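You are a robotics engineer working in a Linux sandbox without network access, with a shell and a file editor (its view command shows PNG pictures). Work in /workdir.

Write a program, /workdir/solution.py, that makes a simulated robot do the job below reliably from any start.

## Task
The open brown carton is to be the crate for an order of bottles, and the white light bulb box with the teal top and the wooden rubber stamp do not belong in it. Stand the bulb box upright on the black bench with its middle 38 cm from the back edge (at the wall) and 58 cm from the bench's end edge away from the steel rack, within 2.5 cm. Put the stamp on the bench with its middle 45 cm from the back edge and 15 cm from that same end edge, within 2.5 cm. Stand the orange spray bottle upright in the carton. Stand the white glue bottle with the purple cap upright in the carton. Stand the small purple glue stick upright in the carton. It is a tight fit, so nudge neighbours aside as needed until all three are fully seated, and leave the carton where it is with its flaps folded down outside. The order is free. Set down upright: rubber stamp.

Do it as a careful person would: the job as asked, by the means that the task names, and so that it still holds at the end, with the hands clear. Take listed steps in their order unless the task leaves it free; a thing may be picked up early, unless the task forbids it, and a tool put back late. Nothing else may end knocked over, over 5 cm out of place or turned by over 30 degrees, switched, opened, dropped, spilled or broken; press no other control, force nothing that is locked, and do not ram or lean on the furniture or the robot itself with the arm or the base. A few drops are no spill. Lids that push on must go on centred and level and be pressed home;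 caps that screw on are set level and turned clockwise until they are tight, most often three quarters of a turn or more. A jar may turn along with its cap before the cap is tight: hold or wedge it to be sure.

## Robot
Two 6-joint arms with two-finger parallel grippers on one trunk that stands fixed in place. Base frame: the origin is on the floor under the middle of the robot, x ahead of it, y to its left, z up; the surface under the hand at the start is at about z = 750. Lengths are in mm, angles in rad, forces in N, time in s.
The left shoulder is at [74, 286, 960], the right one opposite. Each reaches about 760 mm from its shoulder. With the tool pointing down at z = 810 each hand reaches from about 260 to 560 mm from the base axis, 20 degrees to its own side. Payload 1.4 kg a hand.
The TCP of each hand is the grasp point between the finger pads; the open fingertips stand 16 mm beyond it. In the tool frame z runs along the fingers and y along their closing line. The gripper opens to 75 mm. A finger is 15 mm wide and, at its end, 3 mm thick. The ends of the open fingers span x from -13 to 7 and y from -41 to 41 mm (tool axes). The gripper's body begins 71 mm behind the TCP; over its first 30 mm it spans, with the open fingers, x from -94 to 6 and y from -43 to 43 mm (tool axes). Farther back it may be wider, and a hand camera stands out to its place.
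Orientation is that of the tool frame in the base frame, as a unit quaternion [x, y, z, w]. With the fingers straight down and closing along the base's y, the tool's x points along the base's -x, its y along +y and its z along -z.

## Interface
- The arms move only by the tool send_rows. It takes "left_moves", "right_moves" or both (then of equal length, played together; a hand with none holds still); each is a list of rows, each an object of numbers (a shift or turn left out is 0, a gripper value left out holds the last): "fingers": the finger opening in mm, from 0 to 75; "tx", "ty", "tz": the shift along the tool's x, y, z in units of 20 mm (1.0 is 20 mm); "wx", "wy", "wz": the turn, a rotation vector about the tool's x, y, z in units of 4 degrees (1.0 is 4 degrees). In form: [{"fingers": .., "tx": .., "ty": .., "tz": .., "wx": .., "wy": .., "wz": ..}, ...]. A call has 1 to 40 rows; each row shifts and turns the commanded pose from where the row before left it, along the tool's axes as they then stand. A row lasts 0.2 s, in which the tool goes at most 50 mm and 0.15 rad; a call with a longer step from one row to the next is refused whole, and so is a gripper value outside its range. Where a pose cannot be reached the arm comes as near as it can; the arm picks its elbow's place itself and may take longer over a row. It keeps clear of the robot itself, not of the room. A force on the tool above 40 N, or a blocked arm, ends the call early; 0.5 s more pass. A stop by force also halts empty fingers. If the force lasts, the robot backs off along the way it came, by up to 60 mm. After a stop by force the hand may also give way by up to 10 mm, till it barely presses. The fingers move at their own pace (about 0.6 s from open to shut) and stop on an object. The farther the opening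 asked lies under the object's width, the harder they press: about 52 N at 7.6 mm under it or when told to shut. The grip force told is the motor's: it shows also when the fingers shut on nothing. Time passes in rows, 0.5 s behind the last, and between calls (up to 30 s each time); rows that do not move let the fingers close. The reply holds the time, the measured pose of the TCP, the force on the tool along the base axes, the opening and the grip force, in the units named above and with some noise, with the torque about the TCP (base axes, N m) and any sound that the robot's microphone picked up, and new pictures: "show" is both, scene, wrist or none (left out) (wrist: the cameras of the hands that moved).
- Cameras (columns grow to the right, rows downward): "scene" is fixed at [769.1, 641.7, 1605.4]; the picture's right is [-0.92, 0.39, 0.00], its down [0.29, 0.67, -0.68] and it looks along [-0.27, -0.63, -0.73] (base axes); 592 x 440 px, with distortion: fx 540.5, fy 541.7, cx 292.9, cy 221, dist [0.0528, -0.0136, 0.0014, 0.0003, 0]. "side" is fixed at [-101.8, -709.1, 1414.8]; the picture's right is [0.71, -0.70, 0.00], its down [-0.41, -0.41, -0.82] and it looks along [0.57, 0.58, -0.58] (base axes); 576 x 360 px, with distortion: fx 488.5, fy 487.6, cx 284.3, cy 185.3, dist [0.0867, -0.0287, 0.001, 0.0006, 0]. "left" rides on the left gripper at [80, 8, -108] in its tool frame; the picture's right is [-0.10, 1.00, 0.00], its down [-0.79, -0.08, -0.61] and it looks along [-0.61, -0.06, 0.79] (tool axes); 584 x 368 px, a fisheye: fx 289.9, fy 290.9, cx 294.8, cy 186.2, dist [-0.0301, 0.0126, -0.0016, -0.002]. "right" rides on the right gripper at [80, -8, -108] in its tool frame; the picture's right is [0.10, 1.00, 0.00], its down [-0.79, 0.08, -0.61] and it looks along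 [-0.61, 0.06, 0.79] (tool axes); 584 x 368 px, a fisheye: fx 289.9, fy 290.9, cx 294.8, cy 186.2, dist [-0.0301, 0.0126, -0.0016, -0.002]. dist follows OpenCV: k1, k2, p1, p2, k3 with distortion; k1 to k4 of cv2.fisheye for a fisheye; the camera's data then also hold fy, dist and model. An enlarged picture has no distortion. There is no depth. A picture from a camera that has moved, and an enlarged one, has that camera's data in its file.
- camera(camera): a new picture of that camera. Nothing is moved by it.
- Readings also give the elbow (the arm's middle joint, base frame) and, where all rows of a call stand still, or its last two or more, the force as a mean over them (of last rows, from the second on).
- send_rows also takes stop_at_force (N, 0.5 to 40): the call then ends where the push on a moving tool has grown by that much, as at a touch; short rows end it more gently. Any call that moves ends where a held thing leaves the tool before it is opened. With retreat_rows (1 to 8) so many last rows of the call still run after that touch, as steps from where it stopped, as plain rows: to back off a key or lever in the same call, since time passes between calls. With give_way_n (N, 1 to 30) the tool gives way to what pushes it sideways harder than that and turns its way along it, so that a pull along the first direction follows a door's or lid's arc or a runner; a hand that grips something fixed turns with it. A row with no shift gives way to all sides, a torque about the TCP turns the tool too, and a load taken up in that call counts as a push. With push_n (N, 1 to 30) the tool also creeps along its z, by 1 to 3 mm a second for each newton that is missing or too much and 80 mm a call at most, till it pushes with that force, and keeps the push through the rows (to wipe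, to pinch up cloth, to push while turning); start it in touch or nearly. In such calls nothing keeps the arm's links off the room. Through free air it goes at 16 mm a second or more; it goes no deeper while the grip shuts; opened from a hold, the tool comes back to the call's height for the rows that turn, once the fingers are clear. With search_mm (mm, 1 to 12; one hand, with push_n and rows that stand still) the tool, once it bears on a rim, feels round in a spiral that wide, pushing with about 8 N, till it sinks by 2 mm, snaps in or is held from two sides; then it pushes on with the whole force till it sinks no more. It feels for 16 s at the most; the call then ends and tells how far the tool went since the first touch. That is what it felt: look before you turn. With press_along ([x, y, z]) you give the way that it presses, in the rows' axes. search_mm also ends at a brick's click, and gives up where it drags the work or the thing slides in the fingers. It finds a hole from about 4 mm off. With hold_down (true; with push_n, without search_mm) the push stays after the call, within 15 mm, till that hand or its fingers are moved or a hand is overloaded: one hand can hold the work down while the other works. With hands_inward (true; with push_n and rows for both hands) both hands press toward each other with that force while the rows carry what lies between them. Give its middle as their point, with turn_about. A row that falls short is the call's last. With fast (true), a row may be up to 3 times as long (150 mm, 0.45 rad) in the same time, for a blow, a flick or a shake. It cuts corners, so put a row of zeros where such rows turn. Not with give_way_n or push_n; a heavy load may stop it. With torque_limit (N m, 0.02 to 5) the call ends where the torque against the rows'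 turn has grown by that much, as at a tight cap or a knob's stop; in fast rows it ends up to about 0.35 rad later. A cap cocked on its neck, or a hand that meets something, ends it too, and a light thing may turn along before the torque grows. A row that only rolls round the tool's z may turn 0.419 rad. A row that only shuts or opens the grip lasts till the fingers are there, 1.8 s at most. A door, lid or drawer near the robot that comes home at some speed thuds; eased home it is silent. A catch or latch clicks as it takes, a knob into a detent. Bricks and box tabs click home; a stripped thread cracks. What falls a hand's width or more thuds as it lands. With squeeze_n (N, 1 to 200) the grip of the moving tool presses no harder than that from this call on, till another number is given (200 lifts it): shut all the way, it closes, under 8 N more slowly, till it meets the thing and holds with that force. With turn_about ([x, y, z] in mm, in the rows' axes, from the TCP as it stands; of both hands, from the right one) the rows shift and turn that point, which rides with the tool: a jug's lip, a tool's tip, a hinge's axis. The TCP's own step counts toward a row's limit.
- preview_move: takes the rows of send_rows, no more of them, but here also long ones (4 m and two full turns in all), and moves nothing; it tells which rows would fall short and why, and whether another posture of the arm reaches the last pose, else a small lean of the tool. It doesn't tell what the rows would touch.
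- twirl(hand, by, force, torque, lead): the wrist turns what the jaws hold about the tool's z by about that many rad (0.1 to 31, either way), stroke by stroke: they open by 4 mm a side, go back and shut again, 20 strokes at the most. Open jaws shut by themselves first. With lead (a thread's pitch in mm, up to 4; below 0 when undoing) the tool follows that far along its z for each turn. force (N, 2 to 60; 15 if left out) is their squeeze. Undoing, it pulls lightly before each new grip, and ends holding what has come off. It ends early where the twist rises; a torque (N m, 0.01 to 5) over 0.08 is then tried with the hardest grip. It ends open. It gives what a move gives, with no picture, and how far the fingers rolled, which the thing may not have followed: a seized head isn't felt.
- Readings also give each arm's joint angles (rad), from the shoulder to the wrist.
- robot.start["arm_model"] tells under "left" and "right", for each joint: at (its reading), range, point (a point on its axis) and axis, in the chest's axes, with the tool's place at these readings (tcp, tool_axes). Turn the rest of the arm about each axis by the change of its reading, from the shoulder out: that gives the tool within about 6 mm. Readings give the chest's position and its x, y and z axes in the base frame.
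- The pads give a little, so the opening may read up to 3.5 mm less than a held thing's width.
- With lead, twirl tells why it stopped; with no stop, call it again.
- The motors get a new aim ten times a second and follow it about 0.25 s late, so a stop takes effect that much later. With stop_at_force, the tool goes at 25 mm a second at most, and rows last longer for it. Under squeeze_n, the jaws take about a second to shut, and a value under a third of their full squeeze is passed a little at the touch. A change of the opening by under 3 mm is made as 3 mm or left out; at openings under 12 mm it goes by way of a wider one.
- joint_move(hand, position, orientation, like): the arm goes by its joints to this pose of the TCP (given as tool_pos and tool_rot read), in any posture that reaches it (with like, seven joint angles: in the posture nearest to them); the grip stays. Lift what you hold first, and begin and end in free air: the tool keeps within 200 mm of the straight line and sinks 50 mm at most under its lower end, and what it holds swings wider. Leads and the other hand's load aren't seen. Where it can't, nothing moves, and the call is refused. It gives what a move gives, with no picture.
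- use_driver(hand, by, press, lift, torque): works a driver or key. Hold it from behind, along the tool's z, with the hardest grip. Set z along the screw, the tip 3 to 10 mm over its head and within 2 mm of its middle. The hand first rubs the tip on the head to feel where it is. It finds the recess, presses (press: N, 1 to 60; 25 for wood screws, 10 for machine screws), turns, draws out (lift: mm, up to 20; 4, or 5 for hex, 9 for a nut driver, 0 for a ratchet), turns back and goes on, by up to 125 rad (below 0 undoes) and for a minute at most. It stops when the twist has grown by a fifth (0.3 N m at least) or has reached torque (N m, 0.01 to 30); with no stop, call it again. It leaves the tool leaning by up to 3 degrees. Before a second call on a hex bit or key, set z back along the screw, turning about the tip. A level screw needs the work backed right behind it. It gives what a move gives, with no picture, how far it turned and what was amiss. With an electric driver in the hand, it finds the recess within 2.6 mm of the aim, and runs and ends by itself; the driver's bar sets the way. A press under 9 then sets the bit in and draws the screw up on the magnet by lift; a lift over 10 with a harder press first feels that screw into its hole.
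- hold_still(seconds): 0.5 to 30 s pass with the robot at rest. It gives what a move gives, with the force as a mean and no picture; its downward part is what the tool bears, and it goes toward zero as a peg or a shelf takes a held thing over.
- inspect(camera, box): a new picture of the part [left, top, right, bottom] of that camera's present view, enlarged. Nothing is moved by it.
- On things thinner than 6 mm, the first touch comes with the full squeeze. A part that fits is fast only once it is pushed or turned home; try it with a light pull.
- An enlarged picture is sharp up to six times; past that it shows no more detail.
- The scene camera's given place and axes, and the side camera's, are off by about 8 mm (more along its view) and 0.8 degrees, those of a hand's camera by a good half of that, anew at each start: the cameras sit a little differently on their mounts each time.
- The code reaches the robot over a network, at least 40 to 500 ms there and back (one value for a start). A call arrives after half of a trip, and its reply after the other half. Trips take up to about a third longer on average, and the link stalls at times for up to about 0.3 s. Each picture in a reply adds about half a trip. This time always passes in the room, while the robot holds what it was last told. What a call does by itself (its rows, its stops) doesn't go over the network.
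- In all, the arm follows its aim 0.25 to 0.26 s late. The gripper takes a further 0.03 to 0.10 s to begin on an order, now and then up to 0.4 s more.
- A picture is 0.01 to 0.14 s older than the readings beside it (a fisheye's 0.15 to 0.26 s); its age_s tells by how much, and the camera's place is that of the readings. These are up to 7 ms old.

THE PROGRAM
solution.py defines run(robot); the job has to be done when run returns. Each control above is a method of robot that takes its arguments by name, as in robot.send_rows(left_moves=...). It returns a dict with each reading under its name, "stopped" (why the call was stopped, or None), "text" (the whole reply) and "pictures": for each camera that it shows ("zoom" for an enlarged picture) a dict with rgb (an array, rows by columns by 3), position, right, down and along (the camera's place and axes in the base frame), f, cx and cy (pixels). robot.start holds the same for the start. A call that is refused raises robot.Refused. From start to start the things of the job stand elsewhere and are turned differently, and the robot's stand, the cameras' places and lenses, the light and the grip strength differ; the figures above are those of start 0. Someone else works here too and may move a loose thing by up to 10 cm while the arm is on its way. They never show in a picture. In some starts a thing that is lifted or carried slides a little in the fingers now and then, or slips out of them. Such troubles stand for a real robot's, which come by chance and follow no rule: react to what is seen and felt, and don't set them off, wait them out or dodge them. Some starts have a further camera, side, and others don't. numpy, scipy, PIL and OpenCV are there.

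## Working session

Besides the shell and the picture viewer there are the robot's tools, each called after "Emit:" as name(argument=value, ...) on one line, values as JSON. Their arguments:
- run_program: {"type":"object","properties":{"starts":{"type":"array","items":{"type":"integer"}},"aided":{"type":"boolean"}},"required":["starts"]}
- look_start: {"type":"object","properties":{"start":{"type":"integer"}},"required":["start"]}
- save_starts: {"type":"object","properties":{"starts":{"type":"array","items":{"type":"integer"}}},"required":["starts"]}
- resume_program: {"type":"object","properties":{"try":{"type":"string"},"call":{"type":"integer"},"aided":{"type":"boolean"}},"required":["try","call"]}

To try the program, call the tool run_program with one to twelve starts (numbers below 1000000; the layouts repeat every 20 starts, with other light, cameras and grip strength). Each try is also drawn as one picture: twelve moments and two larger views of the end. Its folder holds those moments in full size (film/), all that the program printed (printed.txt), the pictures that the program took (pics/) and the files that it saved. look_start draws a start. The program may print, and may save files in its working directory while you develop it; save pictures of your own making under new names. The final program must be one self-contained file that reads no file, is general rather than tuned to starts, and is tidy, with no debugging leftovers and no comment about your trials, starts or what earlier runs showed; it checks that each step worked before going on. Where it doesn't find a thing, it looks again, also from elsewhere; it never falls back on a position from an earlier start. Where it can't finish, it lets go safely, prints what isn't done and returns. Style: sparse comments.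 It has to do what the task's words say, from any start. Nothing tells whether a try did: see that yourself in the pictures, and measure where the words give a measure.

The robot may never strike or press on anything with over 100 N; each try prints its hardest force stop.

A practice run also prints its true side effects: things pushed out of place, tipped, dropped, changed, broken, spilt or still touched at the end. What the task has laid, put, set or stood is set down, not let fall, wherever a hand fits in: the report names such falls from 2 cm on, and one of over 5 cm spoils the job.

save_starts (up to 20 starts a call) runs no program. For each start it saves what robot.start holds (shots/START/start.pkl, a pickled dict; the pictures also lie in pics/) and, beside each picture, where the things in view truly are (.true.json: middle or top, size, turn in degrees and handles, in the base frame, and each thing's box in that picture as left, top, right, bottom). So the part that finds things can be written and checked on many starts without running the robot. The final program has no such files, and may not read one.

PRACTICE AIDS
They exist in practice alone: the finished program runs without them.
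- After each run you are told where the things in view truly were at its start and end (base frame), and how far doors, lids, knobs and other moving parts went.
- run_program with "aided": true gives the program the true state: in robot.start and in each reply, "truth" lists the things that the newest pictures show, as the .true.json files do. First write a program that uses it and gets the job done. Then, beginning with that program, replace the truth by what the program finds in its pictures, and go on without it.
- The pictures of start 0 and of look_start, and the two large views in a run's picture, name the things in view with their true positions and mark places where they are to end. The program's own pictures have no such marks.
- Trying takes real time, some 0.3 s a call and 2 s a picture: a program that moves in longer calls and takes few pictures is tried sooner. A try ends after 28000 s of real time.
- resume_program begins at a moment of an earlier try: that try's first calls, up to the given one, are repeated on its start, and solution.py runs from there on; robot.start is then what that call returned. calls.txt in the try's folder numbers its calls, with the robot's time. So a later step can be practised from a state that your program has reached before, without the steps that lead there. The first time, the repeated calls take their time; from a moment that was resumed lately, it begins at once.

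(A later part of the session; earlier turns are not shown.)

```bash
cd /workdir && cat parts/7_job.py
```

```text
# ---------------------------------------------------------------- the job

ABOVE_ALL = BENCH_Z + 225
POST = np.array([-0.7, -0.7, 2.0, 1.37, 0.87, -1.8])  # out of the way, the camera toward the bench
REGRIP_COST = 3.0
MOST_ATTEMPTS = 8
SLIDE = 13.0


@dataclass
class Hold:
    name: str
    hand: str
    grip: np.ndarray
    width: float
    plan: Plan
    tries: int = 0


class Job:
    def __init__(self, robot):
        self.robot, self.world = robot, World().mount_cameras(robot.start)
        self.arms = {hand: Arm(robot, hand) for hand in SIDES}
        self.fixed = [camera for camera in robot.start["pictures"] if camera not in SIDES]
        self.wide_views, self.gains = {}, {}
        self.clutter, self.hold, self.missing = [], None, set(THINGS)
        self.attempts, self.moves = dict.fromkeys(THINGS, 0), dict.fromkeys(THINGS, 0)

    # ---- seeing

    def view(self, camera, focus=None):
        """A new picture; of a fixed camera, enlarged around the focus if that is given."""
        picture = None
        if focus is not None and camera in self.fixed:
            wide = self.wide_views[camera]
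            pixels = wide.project(apply(inverse(self.world.state[camera]), focus))
            middle, half = (pixels.min(0) + pixels.max(0)) / 2, np.maximum(np.ptp(pixels, axis=0) / 2 + 15, 60)
            box = np.clip([middle - half, middle + half], 0, wide.size).astype(int)
            if (box[1] - box[0]).min() > 50:
                picture = self.robot.inspect(camera=camera, box=box.ravel().tolist())["pictures"]["zoom"]
        whole = picture is None
        if whole:
            picture = self.robot.camera(camera=camera)["pictures"][camera]
            self.gains[camera] = grey_gains(picture["rgb"])
        view = View(camera, picture, self.gains[camera], {hand: arm.joints for hand, arm in self.arms.items()},
                    {hand: arm.opening for hand, arm in self.arms.items()})
        if camera in SIDES:
            view.unsteadiness *= 1 + 0.5 * self.arms[camera].weight
        elif whole:
            self.wide_views[camera] = view
        return view

    def look(self, hands=SIDES, at=None):
        """Checks all things against new pictures, and looks for those that aren't where they were."""
        world, held, focus = self.world, self.hold and self.hold.name, None
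        if held:
            world.add(held, self.held_pose(), HELD)
        if at:
            near = norm((world.state[at] - world.state["carton"])[:2, 3]) < 150
            names = (at, "carton") if near else (at,)
            focus = np.vstack([apply(world.state[name], SOLIDS[name].corners) for name in names])
            hands = SIDES if near and len(self.fixed) < 2 else hands
        views = [self.view(camera, focus) for camera in (*self.fixed, *hands)]
        shares = world.observe(views, [name for name in world.things if name != held])
        DEBUG and print("   look", [view.camera for view in views], {name: round(float(share), 2) for name, share in shares.items()})
        lost = [name for name, share in shares.items() if share < FOUND]
        self.missing -= set(shares) - set(lost)
        if held:
            self.track(views)
        lost = [name for name in lost if name not in self.missing or name == at]
        if lost and at:
            views += [self.view(camera) for camera in self.fixed]
        for name in lost:
            self.seek(name, views)
        return views

    def track(self, views):
        """Follows the held thing, which may slide, swing or spin in the fingers."""
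        hold, tool = self.hold, self.tool(self.hold.hand)
        swing, slide = combinations(np.arange(-84, 85, 12) * DEG, (0, 10, 20))
        slips = np.vstack([shift(z=-slide) @ tool @ turn(Y, swing) @ inverse(hold.grip),
                           self.held_pose() @ turn(Z, np.arange(0, THINGS[hold.name].period, 20) * DEG)])
        self.world.follow(hold.name, slips, views)
        self.note_grip(inverse(self.world.state[hold.name]) @ tool)

    def note_grip(self, grip):
        self.hold.grip = grip
        self.arms[self.hold.hand].balance = (inverse(grip) @ [0, 0, THINGS[self.hold.name].balance_z, 1])[:3]

    def seek(self, name, views, closely=False):
        """Finds a thing anew. What stands in the carton moves along with it."""
        world, before = self.world, self.world.things
        contents = [other for other in before
                    if name == "carton" and other != name and world.packed(other) and world.stands(other)]
        if not world.find(name, views, set(before) - self.missing - set(contents), closely):
            self.missing.add(name)
            return
        self.missing.discard(name)
        for other in contents:
            carried = nearest_turn(world.state[name], before[name]) @ inverse(before[name])
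            world.add(other, carried @ before[other], STANDING)

    def look_from_above(self, hand, point):
        """Looks at a point from as steep an angle as the hand can reach."""
        joints = self.cautious_planner(hand).viewpoints(point)
        if not len(joints):
            return []
        sights = (self.world.links(hand, joints)[-1] @ self.world.state[hand])[:, :3, 3] - point
        costs = 0.05 * norm(joints - POST) + norm(sights) / 3000 - unit(sights)[:, Z]
        self.travel(hand, joints[costs.argmin()])
        views = self.look([hand])
        self.travel(hand, POST)
        return views

    def search(self, name):
        """Looks for a missing thing from one place after another."""
        carton = self.world.state["carton"][:3, 3]
        points = [self.world.state[name][:3, 3]] * 2 if name in self.world.state else []
        points += [carton + [x, y, 0] for x, y in ((0, 0), (0, -250), (0, 250), (200, -200), (200, 200))]
        for count, point in enumerate(points):
            hands = sorted(SIDES, key=lambda hand: norm(point - arm_base(hand)))
            if name in self.missing:
                views = self.look_from_above(hands[count == 1], point + [0, 0, 50])
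            if name in self.missing and views:
                self.seek(name, views, closely=True)

    # ---- moving

    def tool(self, hand):
        return self.world.links(hand, self.arms[hand].joints)[-1]

    def held_pose(self):
        return self.tool(self.hold.hand) @ inverse(self.hold.grip)

    def planner(self, hand, name=None):
        other = self.arms["left" if hand == "right" else "right"]
        fixtures = self.world.arm_bodies(other.hand, other.joints, OPEN) + [(solid, np.eye(4)) for solid in TRUNK]
        if self.world.bench is not None:
            fixtures += [(RACK, self.world.bench), (WALL, self.world.bench), *self.clutter]
        return Planner(self.world, hand, fixtures, name)

    def cautious_planner(self, hand):
        """While a thing isn't accounted for, the hand keeps above all of them."""
        planner = self.planner(hand)
        if self.world.bench is None or self.missing:
            planner.unknown.append(slab_to(ABOVE_ALL))
        return planner

    def travel(self, hand, goal):
        arm, hold = self.arms[hand], self.hold
        if hold and hold.hand == hand:
            route = self.planner(hand, hold.name).route(arm.joints, goal, hold.width, hold.grip)
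        else:
            route = self.cautious_planner(hand).route(arm.joints, goal, arm.opening)
            if route is None:
                route = self.planner(hand).route(arm.joints, goal, arm.opening)
        if route is None:
            raise Trouble("there is no clear way for the arm")
        for joints in route[1:]:
            arm.follow(joints, 28 - 2 * arm.weight if hold else 40)
        if arm.adrift:
            arm.anchor()

    def glide(self, hand, tools, within=None):
        """Takes the tool slowly through these poses."""
        arm = self.arms[hand]
        arm.follow(self.world.joints(hand, tools), 14)
        if within:
            arm.settle(within)
            DEBUG and print("   glide miss", arm.miss().round(1), "bias", (arm.bias / DEG).round(2))
            if norm(arm.miss()) > 10:
                raise Trouble("the hand was held up")

    def back_out(self, hand):
        """Takes the empty hand out from among the things."""
        arm, planner = self.arms[hand], self.planner(hand)
        if planner.arm_gap(arm.joints[None], arm.opening)[0] < TRANSIT_GAP - 4:
            way, cost = planner.bare_way(self.tool(hand), arm.opening)
            if np.isfinite(cost):
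                self.glide(hand, nudge(self.tool(hand), way))

    def withdraw(self, hand):
        if norm(self.arms[hand].joints - POST) > 0.1:
            self.back_out(hand)
            self.travel(hand, POST)

    # ---- getting to know the bench

    def raise_arms(self):
        for hand, arm in self.arms.items():
            tool = self.tool(hand)
            axis = np.cross(unit((tool[:3, 3] - arm_base(hand)) * [1, 1, 0]), [0, 0, 1])
            steps = [[0, 0, rise, *axis * tilt] for rise, tilt in ((12, 0.05), (35, 0.2), (75, 0.4), (120, 0.62))]
            arm.follow(self.world.joints(hand, nudge(tool, steps)), 25)
        for hand in SIDES:
            self.travel(hand, POST)

    def find_things(self, views):
        for name in ("carton", "spray", "glue", "stick", "box", "stamp"):
            if name in self.missing and (name == "carton" or "carton" not in self.missing):
                self.seek(name, views)

    def calibrate(self, hand):
        """Looks at the carton and along the bench from postures that differ widely."""
        carton, views, postures = self.world.state["carton"][:3, 3], [], [POST]
        trials, names = self.world.variants(hand), list(self.world.things)
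        merits = np.zeros(len(trials))
        for offset in ([0, 0, 90], [0, 0, 90], [0, 0, 90], [60, 170 * SIDES[hand], 0], [160, 90 * SIDES[hand], 0]):
            joints = self.cautious_planner(hand).viewpoints(carton + offset)
            if len(joints):
                postures.append(joints[norm(joints[:, None] - postures).min(1).argmax()])
                self.travel(hand, postures[-1])
                views.append(self.view(hand))
                for index, trial in enumerate(trials):
                    merits[index] += sum(share - FOUND for share in trial.observe(views[-1:], names).values())
                if merits.max() > 0:
                    self.world.adopt(trials[merits.argmax()])
                DEBUG and print("   calibrate", hand, merits.argmax(), merits.max().round(2), "first", merits[0].round(2), "near best", (merits > merits.max() - 0.3).sum())
        self.travel(hand, POST)
        if merits.max() <= 0:
            raise Trouble(f"the {hand} hand's pictures do not agree with the others")
        return views

    def prepare(self):
        self.world, self.missing = World().mount_cameras(self.robot.start), set(THINGS)
        self.find_things([self.view(camera) for camera in self.fixed])
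        if "carton" in self.missing:
            self.find_things([self.view(hand) for hand in SIDES])
        if "carton" in self.missing:
            raise Trouble("the carton was not found")
        self.missing = set(THINGS)
        views = [view for hand in SIDES for view in self.calibrate(hand)]
        bench = self.world.find_bench(views)
        if bench is None:
            raise Trouble("the bench's edges were not found")
        self.find_things(self.look() + views)
        self.clutter = [(solid, np.eye(4)) for solid in self.world.find_clutter(self.wide_views["scene"], bench)]
        self.world.bench = bench

    def survey(self):
        """Looks over the bench. At the end, nothing counts as in place until it is seen once more."""
        if not self.undone():
            self.missing = set(THINGS)
        self.find_things(self.look())
        for name in sorted(self.missing):
            self.search(name)

    # ---- choosing the next move

    def done(self, name):
        if self.world.bench is None or name in self.missing or not self.world.stands(name):
            return False
        if name in GOALS:
            return norm((self.world.state[name] - self.world.bench @ GOALS[name])[:2, 3]) < 12
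        return self.world.packed(name)

    def undone(self):
        return [name for name in (*GOALS, *BOTTLES) if not self.done(name)]

    def targets(self, name):
        world = self.world
        waiting = [other for other in BOTTLES
                   if other != name and other in world.state and not (world.packed(other) and world.stands(other))]
        if name in BOTTLES:
            return packing_targets(world, name, waiting)
        poses = (world.bench @ GOALS[name])[None] @ turn(Z, ANY_WAY * DEG)
        costs = tightness(gap_to(Planner(world, "left", [], name).things, SOLIDS[name], poses, 6) - 10)
        after = World({**world.state, name: poses[0]})
        for other in waiting:
            if norm(world.state[other][:2, 3] - poses[0, :2, 3]) < 250:
                costs += 10 * (ease_of_taking(after, other) > ease_of_taking(world, other) + 0.5)
        return poses, costs

    def plan(self, name):
        """The best move for a thing: to where it belongs, or else to a place to grip it anew."""
        planners, (targets, costs) = [self.planner(hand, name) for hand in SIDES], self.targets(name)
        if costs.min(initial=np.inf) > HOPELESS and self.world.stands(name) and not self.world.packed(name):
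            return None
        plans = [plan for planner in planners for plan in planner.transfers(targets, costs)]
        for upright in (True,) if self.world.stands(name) else (True, False):
            if min([plan.cost for plan in plans], default=np.inf) < (5 if upright else 15):
                break
            spots, spot_costs = parking_targets(self.world, name, self.clutter, upright)
            if not len(spots):
                break
            onward = np.min([planner.onward_costs(spots, targets, np.minimum(costs, 5)) for planner in planners], 0)
            targets = spots
            costs = spot_costs + np.minimum(onward, 8 if upright else 15) + REGRIP_COST * (1 + self.moves[name])
            plans += [replace(plan, parks=True) for planner in planners for plan in planner.transfers(targets, costs)]
        return min([plan for plan in plans if plan.cost < 3 * HOPELESS], key=lambda plan: plan.cost, default=None)

    def next_plan(self):
        """First comes what is in the way in the carton; a bottle is, if it leaves no room for another."""
        world, able = self.world, [name for name in THINGS if self.attempts[name] < MOST_ATTEMPTS]
        undone = [name for name in self.undone() if name in able and name not in self.missing]
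        in_the_way = [name for name in (*GOALS, *BOTTLES[::-1]) if name in undone and world.packed(name)]
        if any(name not in world.state or world.packed(name) for name in GOALS):
            undone = [name for name in undone if name in GOALS]
        elif any(carton_slots(world, name)[2].min(initial=np.inf) > HOPELESS for name in undone if name in BOTTLES):
            in_the_way += sorted((name for name in BOTTLES if name in able and self.done(name)), key=self.moves.get)
        detours = []
        for name in in_the_way + [name for name in undone if name not in in_the_way]:
            plan = self.plan(name)
            if plan and (name in in_the_way or not plan.parks):
                return plan
            if plan:
                detours.append(plan)
                if name in BOTTLES:
                    break
        return min(detours, key=lambda plan: self.moves[plan.name], default=None)

    # ---- moving one thing

    def take(self, plan):
        world, name, hand, way = self.world, plan.name, plan.hand, plan.take.bare
        arm, thing = self.arms[hand], THINGS[name]
        self.attempts[name] += 1
        arm.set_fingers(plan.take.opening)
        self.travel(hand, world.joints(hand, nudge(plan.take.pose @ plan.grip, way[-1])))
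        for start, end in ((length_of(way), 38), (38, 0), (0, 0)):
            world.loosen(name, spread_of(3, 0, 0, 3))
            self.look([hand], at=name)
            planned, target = plan.take.pose @ plan.grip, world.state[name] @ plan.grip
            if name in ("stick", "stamp"):
                target = shift(*(target - planned)[:3, 3]) @ planned
            change = between(planned, target)
            gone = name in self.missing and not world.packed(name)
            if gone or norm(change[:3]) > 9 or norm(change[3:]) > 0.2:
                raise Trouble(f"the {thing.label} has moved")
            tools = nudge(target, along(way, start, end))
            if norm(tools[-1, :3, 3] - self.tool(hand)[:3, 3]) > 4:
                self.glide(hand, tools, within=3)
        arm.set_fingers(0, 0, 0, 0, 0, 0, squeeze_n=thing.squeeze)
        DEBUG and print("   shut", arm.opening)
        self.moves[name] += 1
        if not -7 < arm.opening - plan.width < 5:
            arm.set_fingers(plan.take.opening)
            raise Trouble(f"the {thing.label} was not gripped")
        self.hold = Hold(name, hand, plan.grip, arm.opening + 1.5, plan)
        off_centre = (inverse(target) @ self.tool(hand))[Y, 3]
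        self.note_grip(inverse(world.state[name]) @ self.tool(hand) @ shift(y=-off_centre))
        arm.aim, pose = arm.joints, self.held_pose()
        arm.bear(thing.weight)
        self.glide(hand, nudge(pose, plan.take.laden) @ self.hold.grip)
        self.lift_clear()

    def check_hold(self):
        hold = self.hold
        if abs(self.arms[hold.hand].opening - hold.width) > 7:
            raise Trouble(f"the {THINGS[hold.name].label} slipped")
        self.look([hold.hand], at=hold.name)

    def lift_clear(self):
        """Lifts the held thing until it hangs free."""
        world, hold = self.world, self.hold
        for _ in range(4):
            self.check_hold()
            pose, planner = world.state[hold.name], self.planner(hold.hand, hold.name)
            if planner.transit_gap(self.arms[hold.hand].joints[None], hold.width, hold.grip)[0] > 8:
                return
            height = max(world.height(hold.name), 0)
            way, cost = planner.laden_way(shift(z=-height) @ pose, hold.grip, hold.width)
            if not np.isfinite(cost) or height > length_of(way) - 5:
                return
            steps = along(way, height, length_of(way))
            self.glide(hold.hand, nudge(pose, steps - steps[0]) @ hold.grip)

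    def needs_new_grip(self):
        """Whether a thing that stood on the bench has slid so far that one more slide would lose it."""
        hold, source = self.hold, self.hold.plan.take.pose
        if lean(source) > 10 * DEG or self.world.in_carton(source[:3, 3]) or self.attempts[hold.name] > 4:
            return False
        slid = SOLIDS[hold.name], shift(z=-SLIDE) @ self.held_pose()
        return hand_gap([slid], self.tool(hold.hand), hold.width) > 2

    def choose_stop(self):
        """Where to leave the thing, now that it is known how it hangs in the hand."""
        hold, stops = self.hold, []
        planner = self.planner(hold.hand, hold.name)
        hold.tries += 1
        if hold.tries == 1 and self.needs_new_grip():
            DEBUG and print("   NOTE new grip")
            stops = [planner.stop(hold.plan.take.pose, hold.grip, hold.width, LEAVE_SPARE)]
        elif hold.plan.parks and hold.tries <= 2:
            stops = [planner.stop(hold.plan.leave.pose, hold.grip, hold.width, LEAVE_SPARE)]
        elif hold.tries <= 3:
            stops = list(planner.leaves(hold.grip, hold.width, *self.targets(hold.name)))
        for upright in (True, False):
            if min([stop.cost for stop in stops], default=np.inf) > HOPELESS:
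                spots, costs = parking_targets(self.world, hold.name, self.clutter, upright)
                stops += planner.leaves(hold.grip, hold.width, spots, costs + (5 if upright else 15))
        stop = min(stops, key=lambda stop: stop.cost, default=None)
        if stop is None or not np.isfinite(stop.cost):
            raise Trouble(f"there is no place to leave the {THINGS[hold.name].label}")
        return stop

    def lower(self, stop):
        """Brings the held thing down in stages, looking at each. Tells whether it got there."""
        world, hold = self.world, self.hold
        top, inside = length_of(stop.laden), world.in_carton(stop.pose[:3, 3])
        in_carton = inverse(world.state["carton"]) @ stop.pose
        room = self.planner(hold.hand, hold.name).leeway(nudge(stop.pose, stop.laden), hold.grip, hold.width)
        self.travel(hold.hand, world.joints(hold.hand, nudge(stop.pose, stop.laden[-1]) @ hold.grip))
        heights = (top, top - 12, 80, 16, -2) if inside else (top, 16, -2)
        for start, end in zip(heights, heights[1:]):
            self.check_hold()
            pose = world.state["carton"] @ in_carton if inside else stop.pose
            rest = nudge(pose, along(stop.laden, start, 0))
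            leeway = self.planner(hold.hand, hold.name).leeway(rest, hold.grip, hold.width)
            if leeway < min(room - 3, 2) or norm((pose - stop.pose)[:3, 3]) > 15:
                DEBUG and print("   NOTE no leeway", round(room, 1), start)
                return False
            self.glide(hold.hand, nudge(pose, along(stop.laden, start, end)) @ hold.grip, 3 if end > 0 else None)
        return self.seat(pose)

    def seat(self, pose):
        """Lets the floor take the weight. Tells whether the thing rests there as it should."""
        world, hold = self.world, self.hold
        arm, height = self.arms[hold.hand], np.inf
        arm.bear(0.0)
        for _ in range(3):
            self.check_hold()
            before, height = height, world.height(hold.name)
            DEBUG and print("   down", (world.state[hold.name] - pose)[:3, 3].round(1), round(height, 1), round(lean(inverse(pose) @ world.state[hold.name]) / DEG, 1))
            if not 2.5 < height < before - 1.5:
                break
            lower = shift(z=-min(height + 1, 8)) @ world.links(hold.hand, arm.aim)[-1]
            arm.follow(world.joints(hold.hand, lower), 10, learn=False)
        if height < 8 and lean(inverse(pose) @ world.state[hold.name]) < 7 * DEG:
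            return True
        arm.bear(THINGS[hold.name].weight)
        return False

    def let_go(self):
        hold, arm = self.hold, self.arms[self.hold.hand]
        self.hold, arm.weight, arm.balance = None, 0.0, np.zeros(3)
        self.world.rest(hold.name)
        self.missing.add(hold.name)
        if arm.opening > EMPTY:
            wide = opening_for(hold.width, LEAVE_SPARE)
            arm.relax()
            arm.set_fingers(*np.minimum([arm.opening + 4, arm.opening + 9, wide], wide))
            self.back_out(hold.hand)
        self.look([hold.hand], at=hold.name)

    def leave(self):
        for _ in range(3):
            if self.lower(self.choose_stop()):
                return self.let_go()
            self.lift_clear()
        raise Trouble(f"the {THINGS[self.hold.name].label} did not go down")

    def clear_hands(self):
        """Sets down what is still held, and takes the hands to their posts."""
        if self.hold and self.arms[self.hold.hand].opening < EMPTY:
            self.let_go()
        elif self.hold:
            self.hold.width = self.arms[self.hold.hand].opening + 1.5
            self.lift_clear()
            self.leave()
        for hand in SIDES:
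            self.withdraw(hand)

    def advance(self):
        """Does the next step. Tells whether there was one."""
        self.clear_hands()
        if self.world.bench is None:
            self.prepare()
        self.survey()
        plan = self.next_plan()
        if plan:
            DEBUG and print("PLAN", plan.name, plan.hand, "parks" * plan.parks, round(plan.take.cost, 1), round(plan.leave.cost, 1), "tilt", round(180 - lean(plan.grip) / DEG), plan.grip[:3, 3].round(), plan.leave.pose[:3, 3].round(), round(lean(plan.leave.pose) / DEG))
            self.take(plan)
            self.leave()
        return plan is not None

    def put_down_here(self):
        """The last resort: lowers the held thing until it meets something, and opens the hand."""
        hold, arm = self.hold, self.arms[self.hold.hand]
        for _ in range(30):
            self.glide(hold.hand, shift(z=[-8]) @ self.world.links(hold.hand, arm.aim)[-1])
            self.world.add(hold.name, self.held_pose(), HELD)
            if self.world.height(hold.name) < 3 or arm.miss()[Z] < -8:
                break
        arm.bear(0.0)
        self.let_go()


def tried(step):
    """Runs a step and gives its result, or None after trouble of any kind."""
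    try:
        return step()
    except Exception as trouble:
        DEBUG and not isinstance(trouble, Trouble) and crashed()
        print(f"Trouble: {trouble}.")


def run(robot):
    job = Job(robot)
    tried(job.raise_arms)
    for _ in range(30):
        if tried(job.advance) is False:
            break
    tried(job.clear_hands)
    if job.hold:
        tried(job.put_down_here)
        tried(job.clear_hands)
    undone = ", ".join(THINGS[name].label for name in job.undone())
    print(f"Not in place: {undone}." if undone else "All done.")
```

```bash
cd /workdir && for s in 330012 330021; do echo == $s; grep -n -B8 -A6 "STOP" runs/032_start$s/log.txt | cut -c1-220; done; grep -n -A8 "^TRUNK" parts/*.py
```

```text
== 330012
282-   #61 call 343 t=664 carton@[430. -50.] 45.0 off [-1.9  0.8] | spray [-0.   0.9  0.7] y0 l0.3/0
283-   glide miss [ 1.  -1.  -0.4] bias [-0.1  -0.66  1.36 -1.14 -0.14 -0.42]
284-   look ['scene', 'side', 'right'] {'carton': 0.74, 'box': 0.89, 'stamp': 0.9, 'glue': 0.66, 'spray': 0.82}
285-   #62 call 347 t=668 carton@[430. -50.] 45.0 off [-1.9  0.8] | spray [-0.   0.7  0.7] y0 l0.3/0
286-   shut 23.8
287-   look ['scene', 'side', 'right'] {'carton': 0.73, 'box': 0.9, 'stamp': 0.88, 'stick': 0.94, 'glue': 0.66}
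288-   held 0.84
289-   #63 call 353 t=679 carton@[430. -50.] 45.0 off [-1.8  0.9] | spray [0.9 0.7 0.5] y0 l0.5/1
290:   STOP stopped in row 39 (right hand): the arm was blocked; the commanded pose is now the measured one [] 23.8
291-Trouble: stopped in row 39 (right hand): the arm was blocked; the commanded pose is now the measured one.
292-   look ['scene', 'side', 'right'] {'carton': 0.73, 'box': 0.92, 'stamp': 0.94, 'stick': 0.94, 'glue': 0.67}
293-   held 0.86
294-   #64 call 357 t=690 carton@[430. -50.] 45.0 off [-1.9  0.9] | spray [ 1.2  0.9 -0.6] y-0 l19.2/19
295-   look ['scene', 'side', 'right'] {'carton': 0.75, 'box': 0.93, 'stick': 0.84, 'glue': 0.81}
296-   held 0.9
== 330021
161-   glide miss [-1.4  0.6 -3.4] bias [-0.08 -0.41  0.76 -0.46 -0.1  -0.27]
162-   look ['scene', 'side', 'left'] {'carton': 0.92, 'box': 0.91, 'stick': 0.97, 'glue': 0.94, 'spray': 0.93}
163-   #31 call 193 t=404 carton@[430.  50.] 45.0 off [-2.4  4.6] | stick [0.7 0.1 0.2] y0 l0.1/0
164-   shut 23.6
165-   look ['scene', 'side', 'left'] {'carton': 0.94, 'box': 0.94, 'glue': 0.92, 'spray': 0.93}
166-   held 0.97
167-   #32 call 199 t=412 carton@[430.  50.] 45.0 off [-2.4  4.6] | stick [1.6 1.4 0.4] y0 l1.5/1
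168-   NOTE tipping stick [ 416. -100.  783.]
169:   STOP None ["left hand out of reach, approached as far as the arm can: row 13 (row 13: the arm would meet the robot's body; short by 4.0 mm and 0.0 rad)"] 74.9
170-Trouble: a pose was out of reach.
171-   look ['scene', 'side', 'left'] {'carton': 0.94, 'box': 0.94, 'glue': 0.95, 'spray': 0.91}
172-   held 0.1
173-   held or [np.float64(0.12), np.float64(0.16), np.float64(0.15), np.float64(0.18)]
174-   #33 call 207 t=427 carton@[430.  50.] 45.0 off [-2.4  4.6] | stick [-22.9   5.5  79.9] y0 l44.0/90
175-   NOTE real slide stick
parts/2_shapes.py:180:TRUNK = (Solid(Part(PLAIN, block((-80, 160), (-450, 450), (800, 853)))),
parts/2_shapes.py-181-         Solid(Part(PLAIN, block((-115, -5), (-55, 55), (850, 1900)))),
parts/2_shapes.py-182-         *[Solid(Part(PLAIN, block((15, 105), (255 * side, 345 * side), (850, 1000)))) for side in (-1, 1)])
parts/2_shapes.py-183-
parts/2_shapes.py-184-# The bench's frame: the origin is the corner between the back edge and the free end edge.
parts/2_shapes.py-185-BENCH_DEPTH = 800.0
parts/2_shapes.py-186-RACK = Solid(Part(PLAIN, block((-350, 0), (-1500, -790), (0, 1000))))
parts/2_shapes.py-187-WALL = Solid(Part(PLAIN, block((0, 100), (-2000, 1000), (0, 1500))))
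parts/2_shapes.py-188-GOALS = {"box": shift(-380, -580), "stamp": shift(-450, -150)}
```

```bash
cd /workdir && cat parts/4_world.py
```

```text
# ---------------------------------------------------------------- what is known of the bench

def spread_of(across, up, tilt, spin):
    return np.array([across, across, up, tilt * DEG, tilt * DEG, spin * DEG])


STANDING, LOOSE = spread_of(8, 0.3, 0.2, 12), spread_of(10, 6, 8, 12)
HELD, DRIFT = spread_of(2, 2, 1.5, 2), spread_of(0.4, 0, 0, 0.2)
FOUND = 0.5  # the share of a thing's outline that shows it to be there
BLOOM = 1.0  # pixels by which a light background eats into the dark bench


def moved(value, step):
    return nudge(value, step) if value.ndim == 2 else value + step


def camera_pose(picture):
    pose = np.eye(4)
    pose[:3] = np.stack([picture[key] for key in ("right", "down", "along", "position")], 1)
    return pose


def read_joints(reply, hand):
    return np.delete(reply[f"{hand}_joint angles"], 2)


def hand_bodies(tool, opening):
    return [(PALM, tool), (HAND_CAMERA, tool)] + [
        (finger, tool @ shift(y=side * opening / 2)) for side, finger in FINGERS.items()]


def middle_of(name, pose):
    return apply(pose, SOLIDS[name].centre[None])[0]


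def bottom_of(name, pose):
    return apply(pose, SOLIDS[name].corners)[:, Z].min()


def nearest_turn(pose, other):
    """The pose, or the same turned half round if that is nearer to the other."""
    return pose if pose[:3, X] @ other[:3, X] > 0 else pose @ turn(Z, np.pi)


def lying(name, degrees=360):
    """The thing on one side after another, centred over the origin."""
    poses = turn(X, 90 * DEG) @ turn(Z, np.arange(0, degrees, THINGS[name].sides) * DEG)
    return [shift(*-middle_of(name, pose)[:2], -bottom_of(name, pose)) @ pose for pose in poses]


def leaning(name):
    """The thing on an edge of its foot, at one slant after another."""
    tilt, spin = combinations(np.array([17, 33, 52]) * DEG, np.arange(0, THINGS[name].period, 90) * DEG)
    return [shift(z=-bottom_of(name, pose)) @ pose for pose in turn(X, tilt) @ turn(Z, spin)]


class World:
    """A Kalman filter over the cameras, the arms' errors and the things' poses."""

    def __init__(self, state=(), covariance=np.zeros((0, 0)), bench=None):
        self.state, self.covariance, self.bench = dict(state), covariance.copy(), bench

    def copy(self):
        return World(self.state, self.covariance, self.bench)

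    def adopt(self, other):
        self.state, self.covariance = other.state, other.covariance

    def mount_cameras(self, start):
        for camera, picture in start["pictures"].items():
            if camera in SIDES:
                tool = link_poses(camera, read_joints(start, camera))[-1]
                self.add(camera, inverse(tool) @ camera_pose(picture), spread_of(3.5, 4, 0.45, 0.45))
                self.add((camera, "base"), np.eye(4), spread_of(8, 8, 0.1, 0.1))
                self.add((camera, "joints"), np.zeros(6), np.array([1, 1.2, 1.2, 3, 3, 3]) * DEG)
            else:
                self.add(camera, camera_pose(picture), spread_of(8, 8, 0.7, 0.7))
        return self

    def variants(self, hand):
        """Copies that each start from another guess at how far the wrist is off its readings."""
        errors = np.array([0, -3.5, 3.5, -7, 7]) * DEG
        return [World({**self.state, (hand, "joints"): np.array([0, 0, 0, pitch, yaw, 0])}, self.covariance)
                for pitch, yaw in itertools.product(errors, errors)]

    def slot(self, key):
        return 6 * list(self.state).index(key) + np.arange(6)

    def add(self, key, value, spread):
        self.drop(key)
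        self.state[key] = value
        self.covariance = np.pad(self.covariance, (0, 6))
        self.loosen(key, spread)

    def drop(self, key):
        if key in self.state:
            self.covariance = np.delete(np.delete(self.covariance, self.slot(key), 0), self.slot(key), 1)
            del self.state[key]

    def loosen(self, key, spread):
        self.covariance[self.slot(key), self.slot(key)] += spread ** 2

    @property
    def things(self):
        return {name: self.state[name] for name in THINGS if name in self.state}

    def links(self, hand, joints):
        """True poses of the links and the tool at these readings."""
        base = self.state[hand, "base"]
        return [base @ pose for pose in link_poses(hand, joints + self.state[hand, "joints"])]

    def joints(self, hand, tool):
        """The readings at which the tool truly has this pose."""
        return joints_for(hand, inverse(self.state[hand, "base"]) @ tool) - self.state[hand, "joints"]

    def arm_bodies(self, hand, joints, opening):
        *links, tool = self.links(hand, joints)
        return list(zip((UPPER_ARM_BODY, FOREARM_BODY, WRIST_BODY), links)) + hand_bodies(tool, opening)

    def eye(self, view):
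        pose = self.state[view.camera]
        if view.camera in SIDES:
            pose = self.links(view.camera, view.joints[view.camera])[-1] @ pose
        return nudge(pose, self.state.get(view, np.zeros(6)))

    def eye_slopes(self, view):
        slopes, pose = np.zeros((6, len(self.covariance))), self.eye(view)
        for key in (view, view.camera, (view.camera, "base"), (view.camera, "joints")):
            if key in self.state:
                varied = World({**self.state, key: moved(self.state[key], 1e-4 * np.eye(6))})
                slopes[:, self.slot(key)] = between(pose, varied.eye(view)).T / 1e-4
        return slopes

    def scenery(self, view, eye):
        """The things, then the robot's parts, with their poses in the camera's frame."""
        bodies = [(SOLIDS[name], pose) for name, pose in self.things.items()]
        for hand in SIDES:
            bodies += [(solid, pose) for solid, pose in
                       self.arm_bodies(hand, view.joints[hand], view.openings[hand])
                       if hand != view.camera or solid is PALM or solid in FINGERS.values()]
        bodies += [(solid, np.eye(4)) for solid in TRUNK]
        return [(solid, inverse(eye) @ pose) for solid, pose in bodies]

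    def outlines(self, view, names):
        """Each thing's outline, and the slopes of its points along their normals over the state."""
        eye, eye_slopes = self.eye(view), self.eye_slopes(view)
        bodies = self.scenery(view, eye)
        for name in names:
            line = view.outline(bodies, list(self.things).index(name))
            if len(line) < 8:
                continue
            pose = self.state[name]
            points = apply(pose, line.points)
            probes = view.project(apply(inverse(eye), points + 0.01 * np.eye(3)[:, None]))
            slope = ((probes - line.pixels) * line.normals).sum(-1).T / 0.01
            slopes = -np.hstack([slope, np.cross(points - eye[:3, 3], slope)]) @ eye_slopes
            slopes[:, self.slot(name)] += np.hstack([slope, np.cross(points - pose[:3, 3], slope)])
            yield name, line, slopes

    def fit(self, views, names):
        """Fits the outlines of these things. Gives the share of each outline that was found."""
        for view in views:
            self.add(view, np.zeros(6), view.unsteadiness)
        prior, knowledge = dict(self.state), np.linalg.inv(self.covariance)
        change, information, shares = np.zeros(len(knowledge)), knowledge, {}
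        for attempt in range(7):
            rows, settled = [], attempt > 0
            for view in views:
                for name, line, slopes in self.outlines(view, names):
                    noise = np.hypot(0.5, 0.5 * view.focal[0] / line.depth)
                    doubt = np.sqrt(((slopes @ self.covariance) * slopes).sum(1)) * 0.5 ** attempt
                    settled &= np.median(doubt / noise) < 2
                    offset, evidence = view.edges(line, np.hypot(doubt, 2 * noise))
                    rows.append((slopes, offset + slopes @ change, noise, doubt, evidence,
                                 np.full(len(line), min(1.0, 40 / len(line))), np.full(len(line), name)))
            if not rows:
                break
            slopes, offset, noise, doubt, evidence, worth, owner = map(np.concatenate, zip(*rows))
            for narrowing in (1.5, 1.0, 0.7, 0.5, 0.35, 0.25):
                width = np.hypot(narrowing * doubt, 1.5 * noise)
                weight = worth * evidence / noise ** 2 / (1 + ((offset - slopes @ change) / width) ** 2) ** 2
                information = knowledge + (slopes.T * weight) @ slopes
                change = np.linalg.solve(information, slopes.T @ (weight * offset))
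            self.state = {key: moved(value, step) for (key, value), step in zip(prior.items(), change.reshape(-1, 6))}
            found = evidence * (abs(offset - slopes @ change) < 2.5 * noise)
            shares = {name: (found @ (worth * (owner == name)) + 3) / (worth[owner == name].sum() + 6)
                      for name in names if worth[owner == name].sum() >= 15}
            if settled:
                break
        self.covariance = np.linalg.inv(information)
        for view in views:
            view.pose = self.eye(view)
            self.drop(view)
        return shares

    def agreement(self, name, views):
        index = list(self.things).index(name)
        scores = [view.match(self.scenery(view, self.eye(view)), index, 1)[0] for view in views]
        return np.nanmean(scores) if np.isfinite(scores).any() else 0.0

    def in_carton(self, points):
        if "carton" not in self.state:
            return False
        local = apply(inverse(self.state["carton"]), points[..., None, :])[..., 0, :2]
        return (abs(local) < CARTON_INSIDE).all(-1)

    def packed(self, name):
        return name in self.state and self.in_carton(middle_of(name, self.state[name]))

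    def floor_at(self, point):
        return BENCH_Z + CARTON_FLOOR * self.in_carton(point)

    def height(self, name):
        pose = self.state[name]
        return bottom_of(name, pose) - self.floor_at(middle_of(name, pose))

    def stands(self, name):
        return lean(self.state[name]) < 6 * DEG and abs(self.height(name)) < 8

    def stands_or_lies(self, name):
        lies = abs(lean(self.state[name]) - 90 * DEG) < 10 * DEG and abs(self.height(name)) < 8
        return lies or self.stands(name)

    def may_be_at(self, name, point):
        """The carton stands on the bench where both arms get at it, the other things where one does."""
        if self.bench is not None:
            x, y, _ = apply(inverse(self.bench), point[None])[0]
            if not (-BENCH_DEPTH - 20 < x < 0 and y < 20):
                return False
        reach = [norm(point[:2] - arm_base(hand)[:2]) for hand in SIDES]
        return point[X] > 100 and (max(reach) if name == "carton" else min(reach)) < 850

    def guesses(self, name, view, rests):
        """Scored poses at which a thing would explain a patch of its colour."""
        solid, thing, eye = SOLIDS[name], THINGS[name], self.eye(view)
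        keys = [part.corners for part in solid.parts if part.colour == thing.colour]
        keys = keys if name == "box" else [np.vstack(keys)]
        bodies = self.scenery(view, eye)
        carton = bodies[:int(name != "carton")]
        middles, areas = view.patches(thing.colour)
        taken = cast_rays(bodies, view.rays(middles))[1] == thing.colour if len(areas) else []
        patches = [(middle, area) for middle, area, known in zip(middles, areas, taken) if area > 12 and not known]

        def reached(pixel, height):
            ray = eye[:3, :3] @ view.rays(pixel[None])[0]
            return eye[:3, 3] + ray * (height - eye[Z, 3]) / min(ray[Z], -1e-3)

        for (middle, area), rest, key in itertools.product(patches, rests, keys):
            mark, girth = (key.min(0) + key.max(0))[None] / 2, np.sort(np.ptp(key, axis=0))
            height = BENCH_Z + apply(rest, mark)[0, Z]
            point = reached(middle, height)
            scale = view.focal[0] / norm(point - eye[:3, 3])
            if name == "stamp" and self.in_carton(point):
                continue
            if 0.1 < lean(rest) < 1.4 and norm((point - self.state["carton"][:3, 3])[:2]) > 170:
                continue
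            if not (self.may_be_at(name, point) and 0.06 < area / (girth[1] * girth[2] * scale ** 2) < 6):
                continue
            for yaw in np.arange(0, thing.period if lean(rest) < 0.1 else 360, 22.5) * DEG:
                turned = turn(Z, yaw) @ rest
                placed = shift(*(point - apply(turned, mark)[0])) @ turned
                score, slide = view.match(carton + [(solid, inverse(eye) @ placed)], len(carton),
                                          0.3 * girth[2] * scale + 2)
                if score > 0.2:
                    spot = reached(middle + slide, height)
                    yield score, shift(*(spot - point) + [0, 0, self.floor_at(spot) - BENCH_Z]) @ placed

    def knob_guesses(self, views):
        """Scored poses in the carton at which a light ball stands out against the dark."""
        places = combinations(np.arange(-69, 70, 3), np.arange(-33, 34, 3))
        poses = self.state["carton"] @ shift(*places, CARTON_FLOOR)
        circle, total, count = ring(0, 1)[:, :2], 0, 12
        for view in views:
            eye = self.eye(view)
            centres = apply(inverse(eye), poses[:, :3, 3] + [0, 0, KNOB_Z])
            radii = (KNOB_RADIUS * view.focal[0] / norm(centres))[:, None, None]
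            rings = np.stack([view.project(centres)[:, None] + k * radii * circle for k in (0.7, 1.25)])
            depth = cast_rays(self.scenery(view, eye), view.rays(rings.reshape(-1, 2)))[0]
            seen = (view.shows(rings) & (depth.reshape(rings.shape[:3]) > norm(centres)[:, None])).all(0)
            inner, outer = map(view.sample, rings)
            rise = np.clip(np.log((inner.mean(-1) + 6) / (outer.mean(-1) + 6)) / 0.4, -0.5, 1)
            total, count = total + (seen * rise * likeness(inner, WOOD)).sum(1), count + seen.sum(1)
        return [(score, pose @ turn(Z, yaw * DEG)) for score, pose in zip(total / count, poses)
                for yaw in range(0, 180, 45) if score > 0.25]

    def attempt(self, name, pose, spread, views):
        """Fits one thing from a guess. Gives the share of its outline that was found, and the outcome."""
        trial = self.copy()
        trial.add(name, pose, spread)
        return trial.fit(views, [name]).get(name, 0), trial

    def confirm(self, name, pose, spread, views, known, bonus=1.0):
        """Like attempt, with a score that is zero if the thing isn't there."""
        share, trial = self.attempt(name, pose, spread, views)
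        score = share * trial.agreement(name, views) * (1 if trial.stands_or_lies(name) else 0.65)
        middle = middle_of(name, trial.state[name])[None]
        apart = all(SOLIDS[other].distance(apply(inverse(trial.state[other]), middle)) > 5
                    for other in known - {name})
        least = 0.4 if name == "stamp" and not trial.packed(name) else 0.17
        DEBUG and print("   guess", name, pose[:3, 3].round(), round(heading(pose) / DEG), round(lean(pose) / DEG), "share", round(share, 2), "score", round(score, 2))
        return bonus * score * (apart and share > 0.55 and score > least), trial

    def find(self, name, views, known, closely=False):
        """Looks for a thing where it was, and all over these pictures; it may have fallen since.

        While its old place is hidden only a clear match counts, and a slant needs a close look.
        """
        blank, outcomes, tried, rests, hidden = self.copy(), [], [], [np.eye(4)], False
        blank.drop(name)
        if name in self.state:
            hidden = not blank.attempt(name, self.state[name], STANDING, views)[0]
            outcomes = [blank.confirm(name, self.state[name], spread, views, known, bonus)
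                        for spread, bonus in ((STANDING, 1.25), (LOOSE, 1.1))]
        if self.bench is not None and name != "carton":
            rests += lying(name, THINGS[name].period) + leaning(name)
        guesses = [guess for view in views for guess in blank.guesses(name, view, rests)]
        if name == "stamp":
            guesses += blank.knob_guesses(views)
        for _, pose in sorted(guesses, key=lambda guess: -guess[0]):
            steps = [between(pose, other) for other in tried]
            if len(tried) < 8 and not any(norm(step[:3]) < 20 and norm(step[3:]) < 0.6 for step in steps):
                tried.append(pose)
                outcomes.append(blank.confirm(name, pose, STANDING if lean(pose) < 0.1 else LOOSE, views, known))
        score, best = max(outcomes, key=lambda outcome: outcome[0], default=(0, None))
        found = score > 0.45 * hidden and (closely or best.stands_or_lies(name))
        if found:
            self.adopt(best)
        return found

    def observe(self, views, names):
        """Takes in new pictures, leaving out the things that they contradict. Gives the shares found."""
        for name in names:
            self.loosen(name, DRIFT)
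        trial = self.copy()
        shares = trial.fit(views, names)
        lost = [name for name, share in shares.items() if share < FOUND]
        if lost:
            trial = self.copy()
            trial.fit(views, [name for name in names if name not in lost])
        self.adopt(trial)
        return shares

    def follow(self, name, slips, views):
        """Fits a held thing where it is expected, or else where it may have slipped to."""
        expected = self.state[name]
        share, trial = self.attempt(name, expected, HELD, views)
        DEBUG and print("   held", round(share, 2))
        dim = self.packed(name) and middle_of(name, expected)[Z] < BENCH_Z + CARTON_RIM
        if 0 < share < 0.75 and not dim:
            others = [self.attempt(name, expected, LOOSE, views)]
            if others[0][0] < 0.75:
                ratings = [World({**self.state, name: slip}).agreement(name, views) for slip in slips]
                others += [self.attempt(name, slip, LOOSE, views) for slip in slips[np.argsort(ratings)[-3:]]]
            best = max(others, key=lambda other: other[0])
            DEBUG and print("   held or", [round(other[0], 2) for other in others])
            if best[0] > max(share + 0.1, 0.65):
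                share, trial = best
        self.add(name, trial.state[name] if share > FOUND else expected, HELD)

    def rest(self, name):
        """A thing that was let go of nearly upright comes to stand exactly so."""
        pose, spread = self.state[name], LOOSE / 3
        if lean(pose) < 10 * DEG:
            x, y, _ = middle_of(name, pose)
            upright = shift(0, 0, self.floor_at(pose[:3, 3])) @ turn(Z, heading(pose))
            pose, spread = shift(*([x, y] - middle_of(name, upright)[:2])) @ upright, spread_of(2.5, 0.3, 0.2, 3)
        self.add(name, pose, spread)

    def bench_sight(self, view, x, y):
        """The colours at these places on the bench top, and whether they are in plain view."""
        eye = self.eye(view)
        points = apply(inverse(eye), np.stack([x, y, np.full(x.shape, BENCH_Z)], -1))
        pixels = view.project(points)
        hit = cast_rays(self.scenery(view, eye), unit(points.reshape(-1, 3)))[1].reshape(x.shape)
        return view.sample(pixels), (view.shows(pixels) & (hit == NOTHING)).astype(np.uint8)

    def edge_map(self, views, axis, across, along):
        """How clearly the colour changes at each of these places, going along a base axis."""
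        total = count = 0
        grid = np.meshgrid(across, along)
        for view in views:
            eye = self.eye(view)[:3, 3] - [0, 0, BENCH_Z]
            pixel = ((grid[0] - eye[axis]) ** 2 + eye[Z] ** 2) / (eye[Z] * view.focal[0])
            places = grid[0] - BLOOM * pixel, grid[1]
            colours, seen = self.bench_sight(view, places[axis], places[1 - axis])
            weight = cv2.erode(seen, np.ones((3, 13), np.uint8)) * (grid[0] > eye[axis])
            change = norm(cv2.filter2D(colours, -1, np.array([[-1, -1, 0, 1, 1]]) / 2))
            total = total + weight * change / (cv2.dilate(change, np.ones((1, 21), np.uint8)) + 25)
            count = count + weight
        return total / (count + 0.5)

    def find_bench(self, views):
        """The frame at the corner between the back edge and the end edge away from the rack."""
        x, y = self.state["carton"][:2, 3]
        yaws = np.arange(-12, 12.1, 0.25) * DEG

        def lines(axis, across, along, middle):
            clarity = self.edge_map(views, axis, across, along)
            slopes = np.tan(yaws) * (1 if axis == Y else -1)
            columns = np.arange(len(across)) + np.rint(np.outer(slopes, along - middle) / 3).astype(int)[..., None]
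            sums = clarity[np.arange(len(along))[:, None], np.clip(columns, 0, len(across) - 1)].sum(1)
            return sums.max(1), across[sums.argmax(1)]

        back_score, back = lines(X, np.arange(x + 200, x + 800, 3), np.arange(y - 400, y + 400, 10), y)
        end_score, end = lines(Y, np.arange(y + 120, y + 750, 3), np.arange(x - 250, x + 400, 10), x)
        best = np.argmax(back_score + end_score)
        DEBUG and print("   bench", back[best] - x, end[best] - y, round(yaws[best] / DEG, 2), "scores", back_score[best].round(1), end_score[best].round(1))
        if min(back_score[best], end_score[best]) < 5:
            return None
        return (shift(x, y, BENCH_Z) @ turn(Z, yaws[best])
                @ shift(*np.array([back[best] - x, end[best] - y]) * np.cos(yaws[best])))

    def find_clutter(self, view, bench):
        """Low blocks over whatever else lies on the bench."""
        x, y = np.meshgrid(np.arange(25 - BENCH_DEPTH, -100, 5), np.arange(-1050, -25, 5))
        x, y = np.moveaxis(apply(bench, np.stack([x, y, 0 * x], -1))[..., :2], -1, 0)
        colours, seen = self.bench_sight(view, x, y)
        red, yellow, light = tints(cv2.blur(colours, (3, 3)))
        odd = cv2.erode(seen, np.ones((5, 5), np.uint8)) * (np.hypot(red, yellow) > 0.4) * (light > 25)
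        count, labels, stats, _ = cv2.connectedComponentsWithStats(cv2.dilate(odd, np.ones((3, 3), np.uint8)))
        for label in range(1, count):
            if stats[label, cv2.CC_STAT_AREA] > 60:
                spot = np.stack([x[labels == label], y[labels == label]], 1).astype(np.float32)
                corners = cv2.boxPoints(cv2.minAreaRect(spot))
                yield Solid(Part(PLAIN, [(*corner, BENCH_Z + z) for corner in corners for z in (0, 45)]))
```

```bash
cd /workdir && export OMP_NUM_THREADS=1 OPENBLAS_NUM_THREADS=1 && ./build.sh lib && ls runs/032_start330017 | head -8 && cat dev/util.py | head -60 && grep -n "out of reach" runs/032_start330017/calls.txt | head; sed -n 1,3p runs/032_start330017/calls.txt | cut -c1-300; sed -n 160,182p parts/2_shapes.py
```

```text
calls.txt
film
film.png
log.pkl
log.txt
look001.jpg
look002.jpg
look003.jpg
import sys,pickle,json,time,glob
sys.path.insert(0,'/workdir/dev')
import sol
from sol import *
np.set_printoptions(precision=2,suppress=True,linewidth=170)
NAMES={'order carton':'carton','light bulb box':'box','rubber stamp':'stamp','glue stick':'stick','glue bottle':'glue','small spray bottle':'spray'}
def true_poses(T):
    out={}
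    for t in T:
        n=NAMES.get(t['name'])
        if not n: continue
        yaw=t['yaw']*DEG+(np.pi/2 if n=='carton' else 0)
        P=shift(t['centre'][0],t['centre'][1],t['foot_top_z'][0])@turn(Z,yaw)
        if n=='spray': P=P@shift(8.3)
        out[n]=P
    return out
def shot(k):
    d=pickle.load(open(f'/workdir/shots/{k}/start.pkl','rb')); T={}
    for f in glob.glob(f'/workdir/shots/{k}/pics/*.true.json'):
        for t in json.load(open(f))['things']: T[t['name']]=t
    return d,true_poses(T.values())
def mkview(cam,r,pic=None,gains=None):
    pic=pic or r['pictures'][cam]
    return View(cam,pic,grey_gains(pic['rgb']) if gains is None else gains,{h:read_joints(r,h) for h in SIDES},{h:r[h+'_grip_width'] for h in SIDES})
def err(n,P,T):
    d=between(T,P); per=THINGS[n].period
    return np.r_[d[:3],0 if per==1 else ((heading(P)-heading(T))/DEG+per/2)%per-per/2]
def draw(w,v,scale=1):
    im=cv2.resize(np.clip(v.image,0,255).astype(np.uint8),None,fx=scale,fy=scale,interpolation=cv2.INTER_CUBIC)
    eye=v.pose if v.pose is not None else w.eye(v)
    B=w.scenery(v,eye)
    for i,n in enumerate(w.things):
        l=v.outline(B,i)
        if not len(l): continue
        noise=np.hypot(.5,.5*v.focal[0]/l.depth)
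        o,e=v.edges(l,2*noise)
        for p,a,b,s in zip(l.pixels,o,e,noise):
            c=(0,255,0) if b>.5 and abs(a)<2.5*s else (255,0,0) if b<=.5 else (255,255,0)
            cv2.circle(im,tuple(int(round(x)) for x in ((p+.5)*scale-.5)*16),16,c,-1,cv2.LINE_AA,4)
    return im
def sheet(ims,path,cols=3):
    H=max(i.shape[0] for i in ims);W=max(i.shape[1] for i in ims)
    ims=[np.pad(i,((0,H-i.shape[0]),(0,W-i.shape[1]),(0,0))) for i in ims]
    ims+=[ims[0]*0]*(-len(ims)%cols)
    cv2.imwrite(path,np.vstack([np.hstack(ims[i:i+cols]) for i in range(0,len(ims),cols)])[...,::-1])
def unpack(d):
    v=View.__new__(View); v.__dict__.update(d); v.image=cv2.imdecode(d['image'],1).astype(np.float32); return v
def load(run):
    return pickle.load(open(f'/workdir/runs/{run}/log.pkl','rb'))
def truth_in(e,state):
    """true poses moved into the filter's frame (upright things only)"""
    T=true_poses([t for t in e['truth'].values()])
    off=(state['carton']-T['carton'])[:3,3]*[1,1,0]
    return {n:shift(*off)@P for n,P in T.items() if e['truth'][n].get('tilt',0)<3}
1 4.0 s send_rows
2 8.2 s send_rows
3 14.7 s send_rows
def finger_parts(side):
    def part(*levels):
        return Part(PLAIN, [(x, side * y, z) for z, slanted, rib, straight, thick in levels
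                            for x, y in ((slanted, 0), (slanted, 3.5), (rib, thick),
                                         (straight, thick), (straight, 0))])
    tip, pad, middle, root = (16, -7, -5, 5, 3.5), (-14, -29, -20, 8, 7.5), (-40, -50, -25, 10, 19), \
        (-56, -76, -60, 12, 23)
    return (part(tip, pad), part(pad, middle), part(middle, root),
            Part(PLAIN, block((-100, 12), (0, 23 * side), (-56, -70))))


FINGERS = {side: Solid(*finger_parts(side)) for side in (-1, 1)}
PALM = Solid(Part(PLAIN, block((-94, 6), (-43, 43), (-66, -101))),
             Part(PLAIN, block((-96, -70), (-16, 16), (-101, -122))),
             Part(PLAIN, loft((-101, 31), (-200, 31)) - [44, 0, 0]))
HAND_CAMERA = Solid(Part(PLAIN, block((-15, 80), (-13, 13), (-113, -126))),
                    Part(PLAIN, slab(20, (71, -116), (87, -100), (104, -117), (87, -134))))
UPPER_ARM_BODY = Solid(Part(PLAIN, block((-42, 42), (-42, 42), (-45, 300))))
FOREARM_BODY = Solid(Part(PLAIN, slab(40, (-42, -35), (-42, 50), (0, 98), (280, 98), (280, 25), (35, -35))))
WRIST_BODY = Solid(Part(PLAIN, slab(36, (-35, 35), (35, 35), (100, -40), (100, -106), (30, -106), (-35, -35))))
TRUNK = (Solid(Part(PLAIN, block((-80, 160), (-450, 450), (800, 853)))),
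         Solid(Part(PLAIN, block((-115, -5), (-55, 55), (850, 1900)))),
         *[Solid(Part(PLAIN, block((15, 105), (255 * side, 345 * side), (850, 1000)))) for side in (-1, 1)])
```

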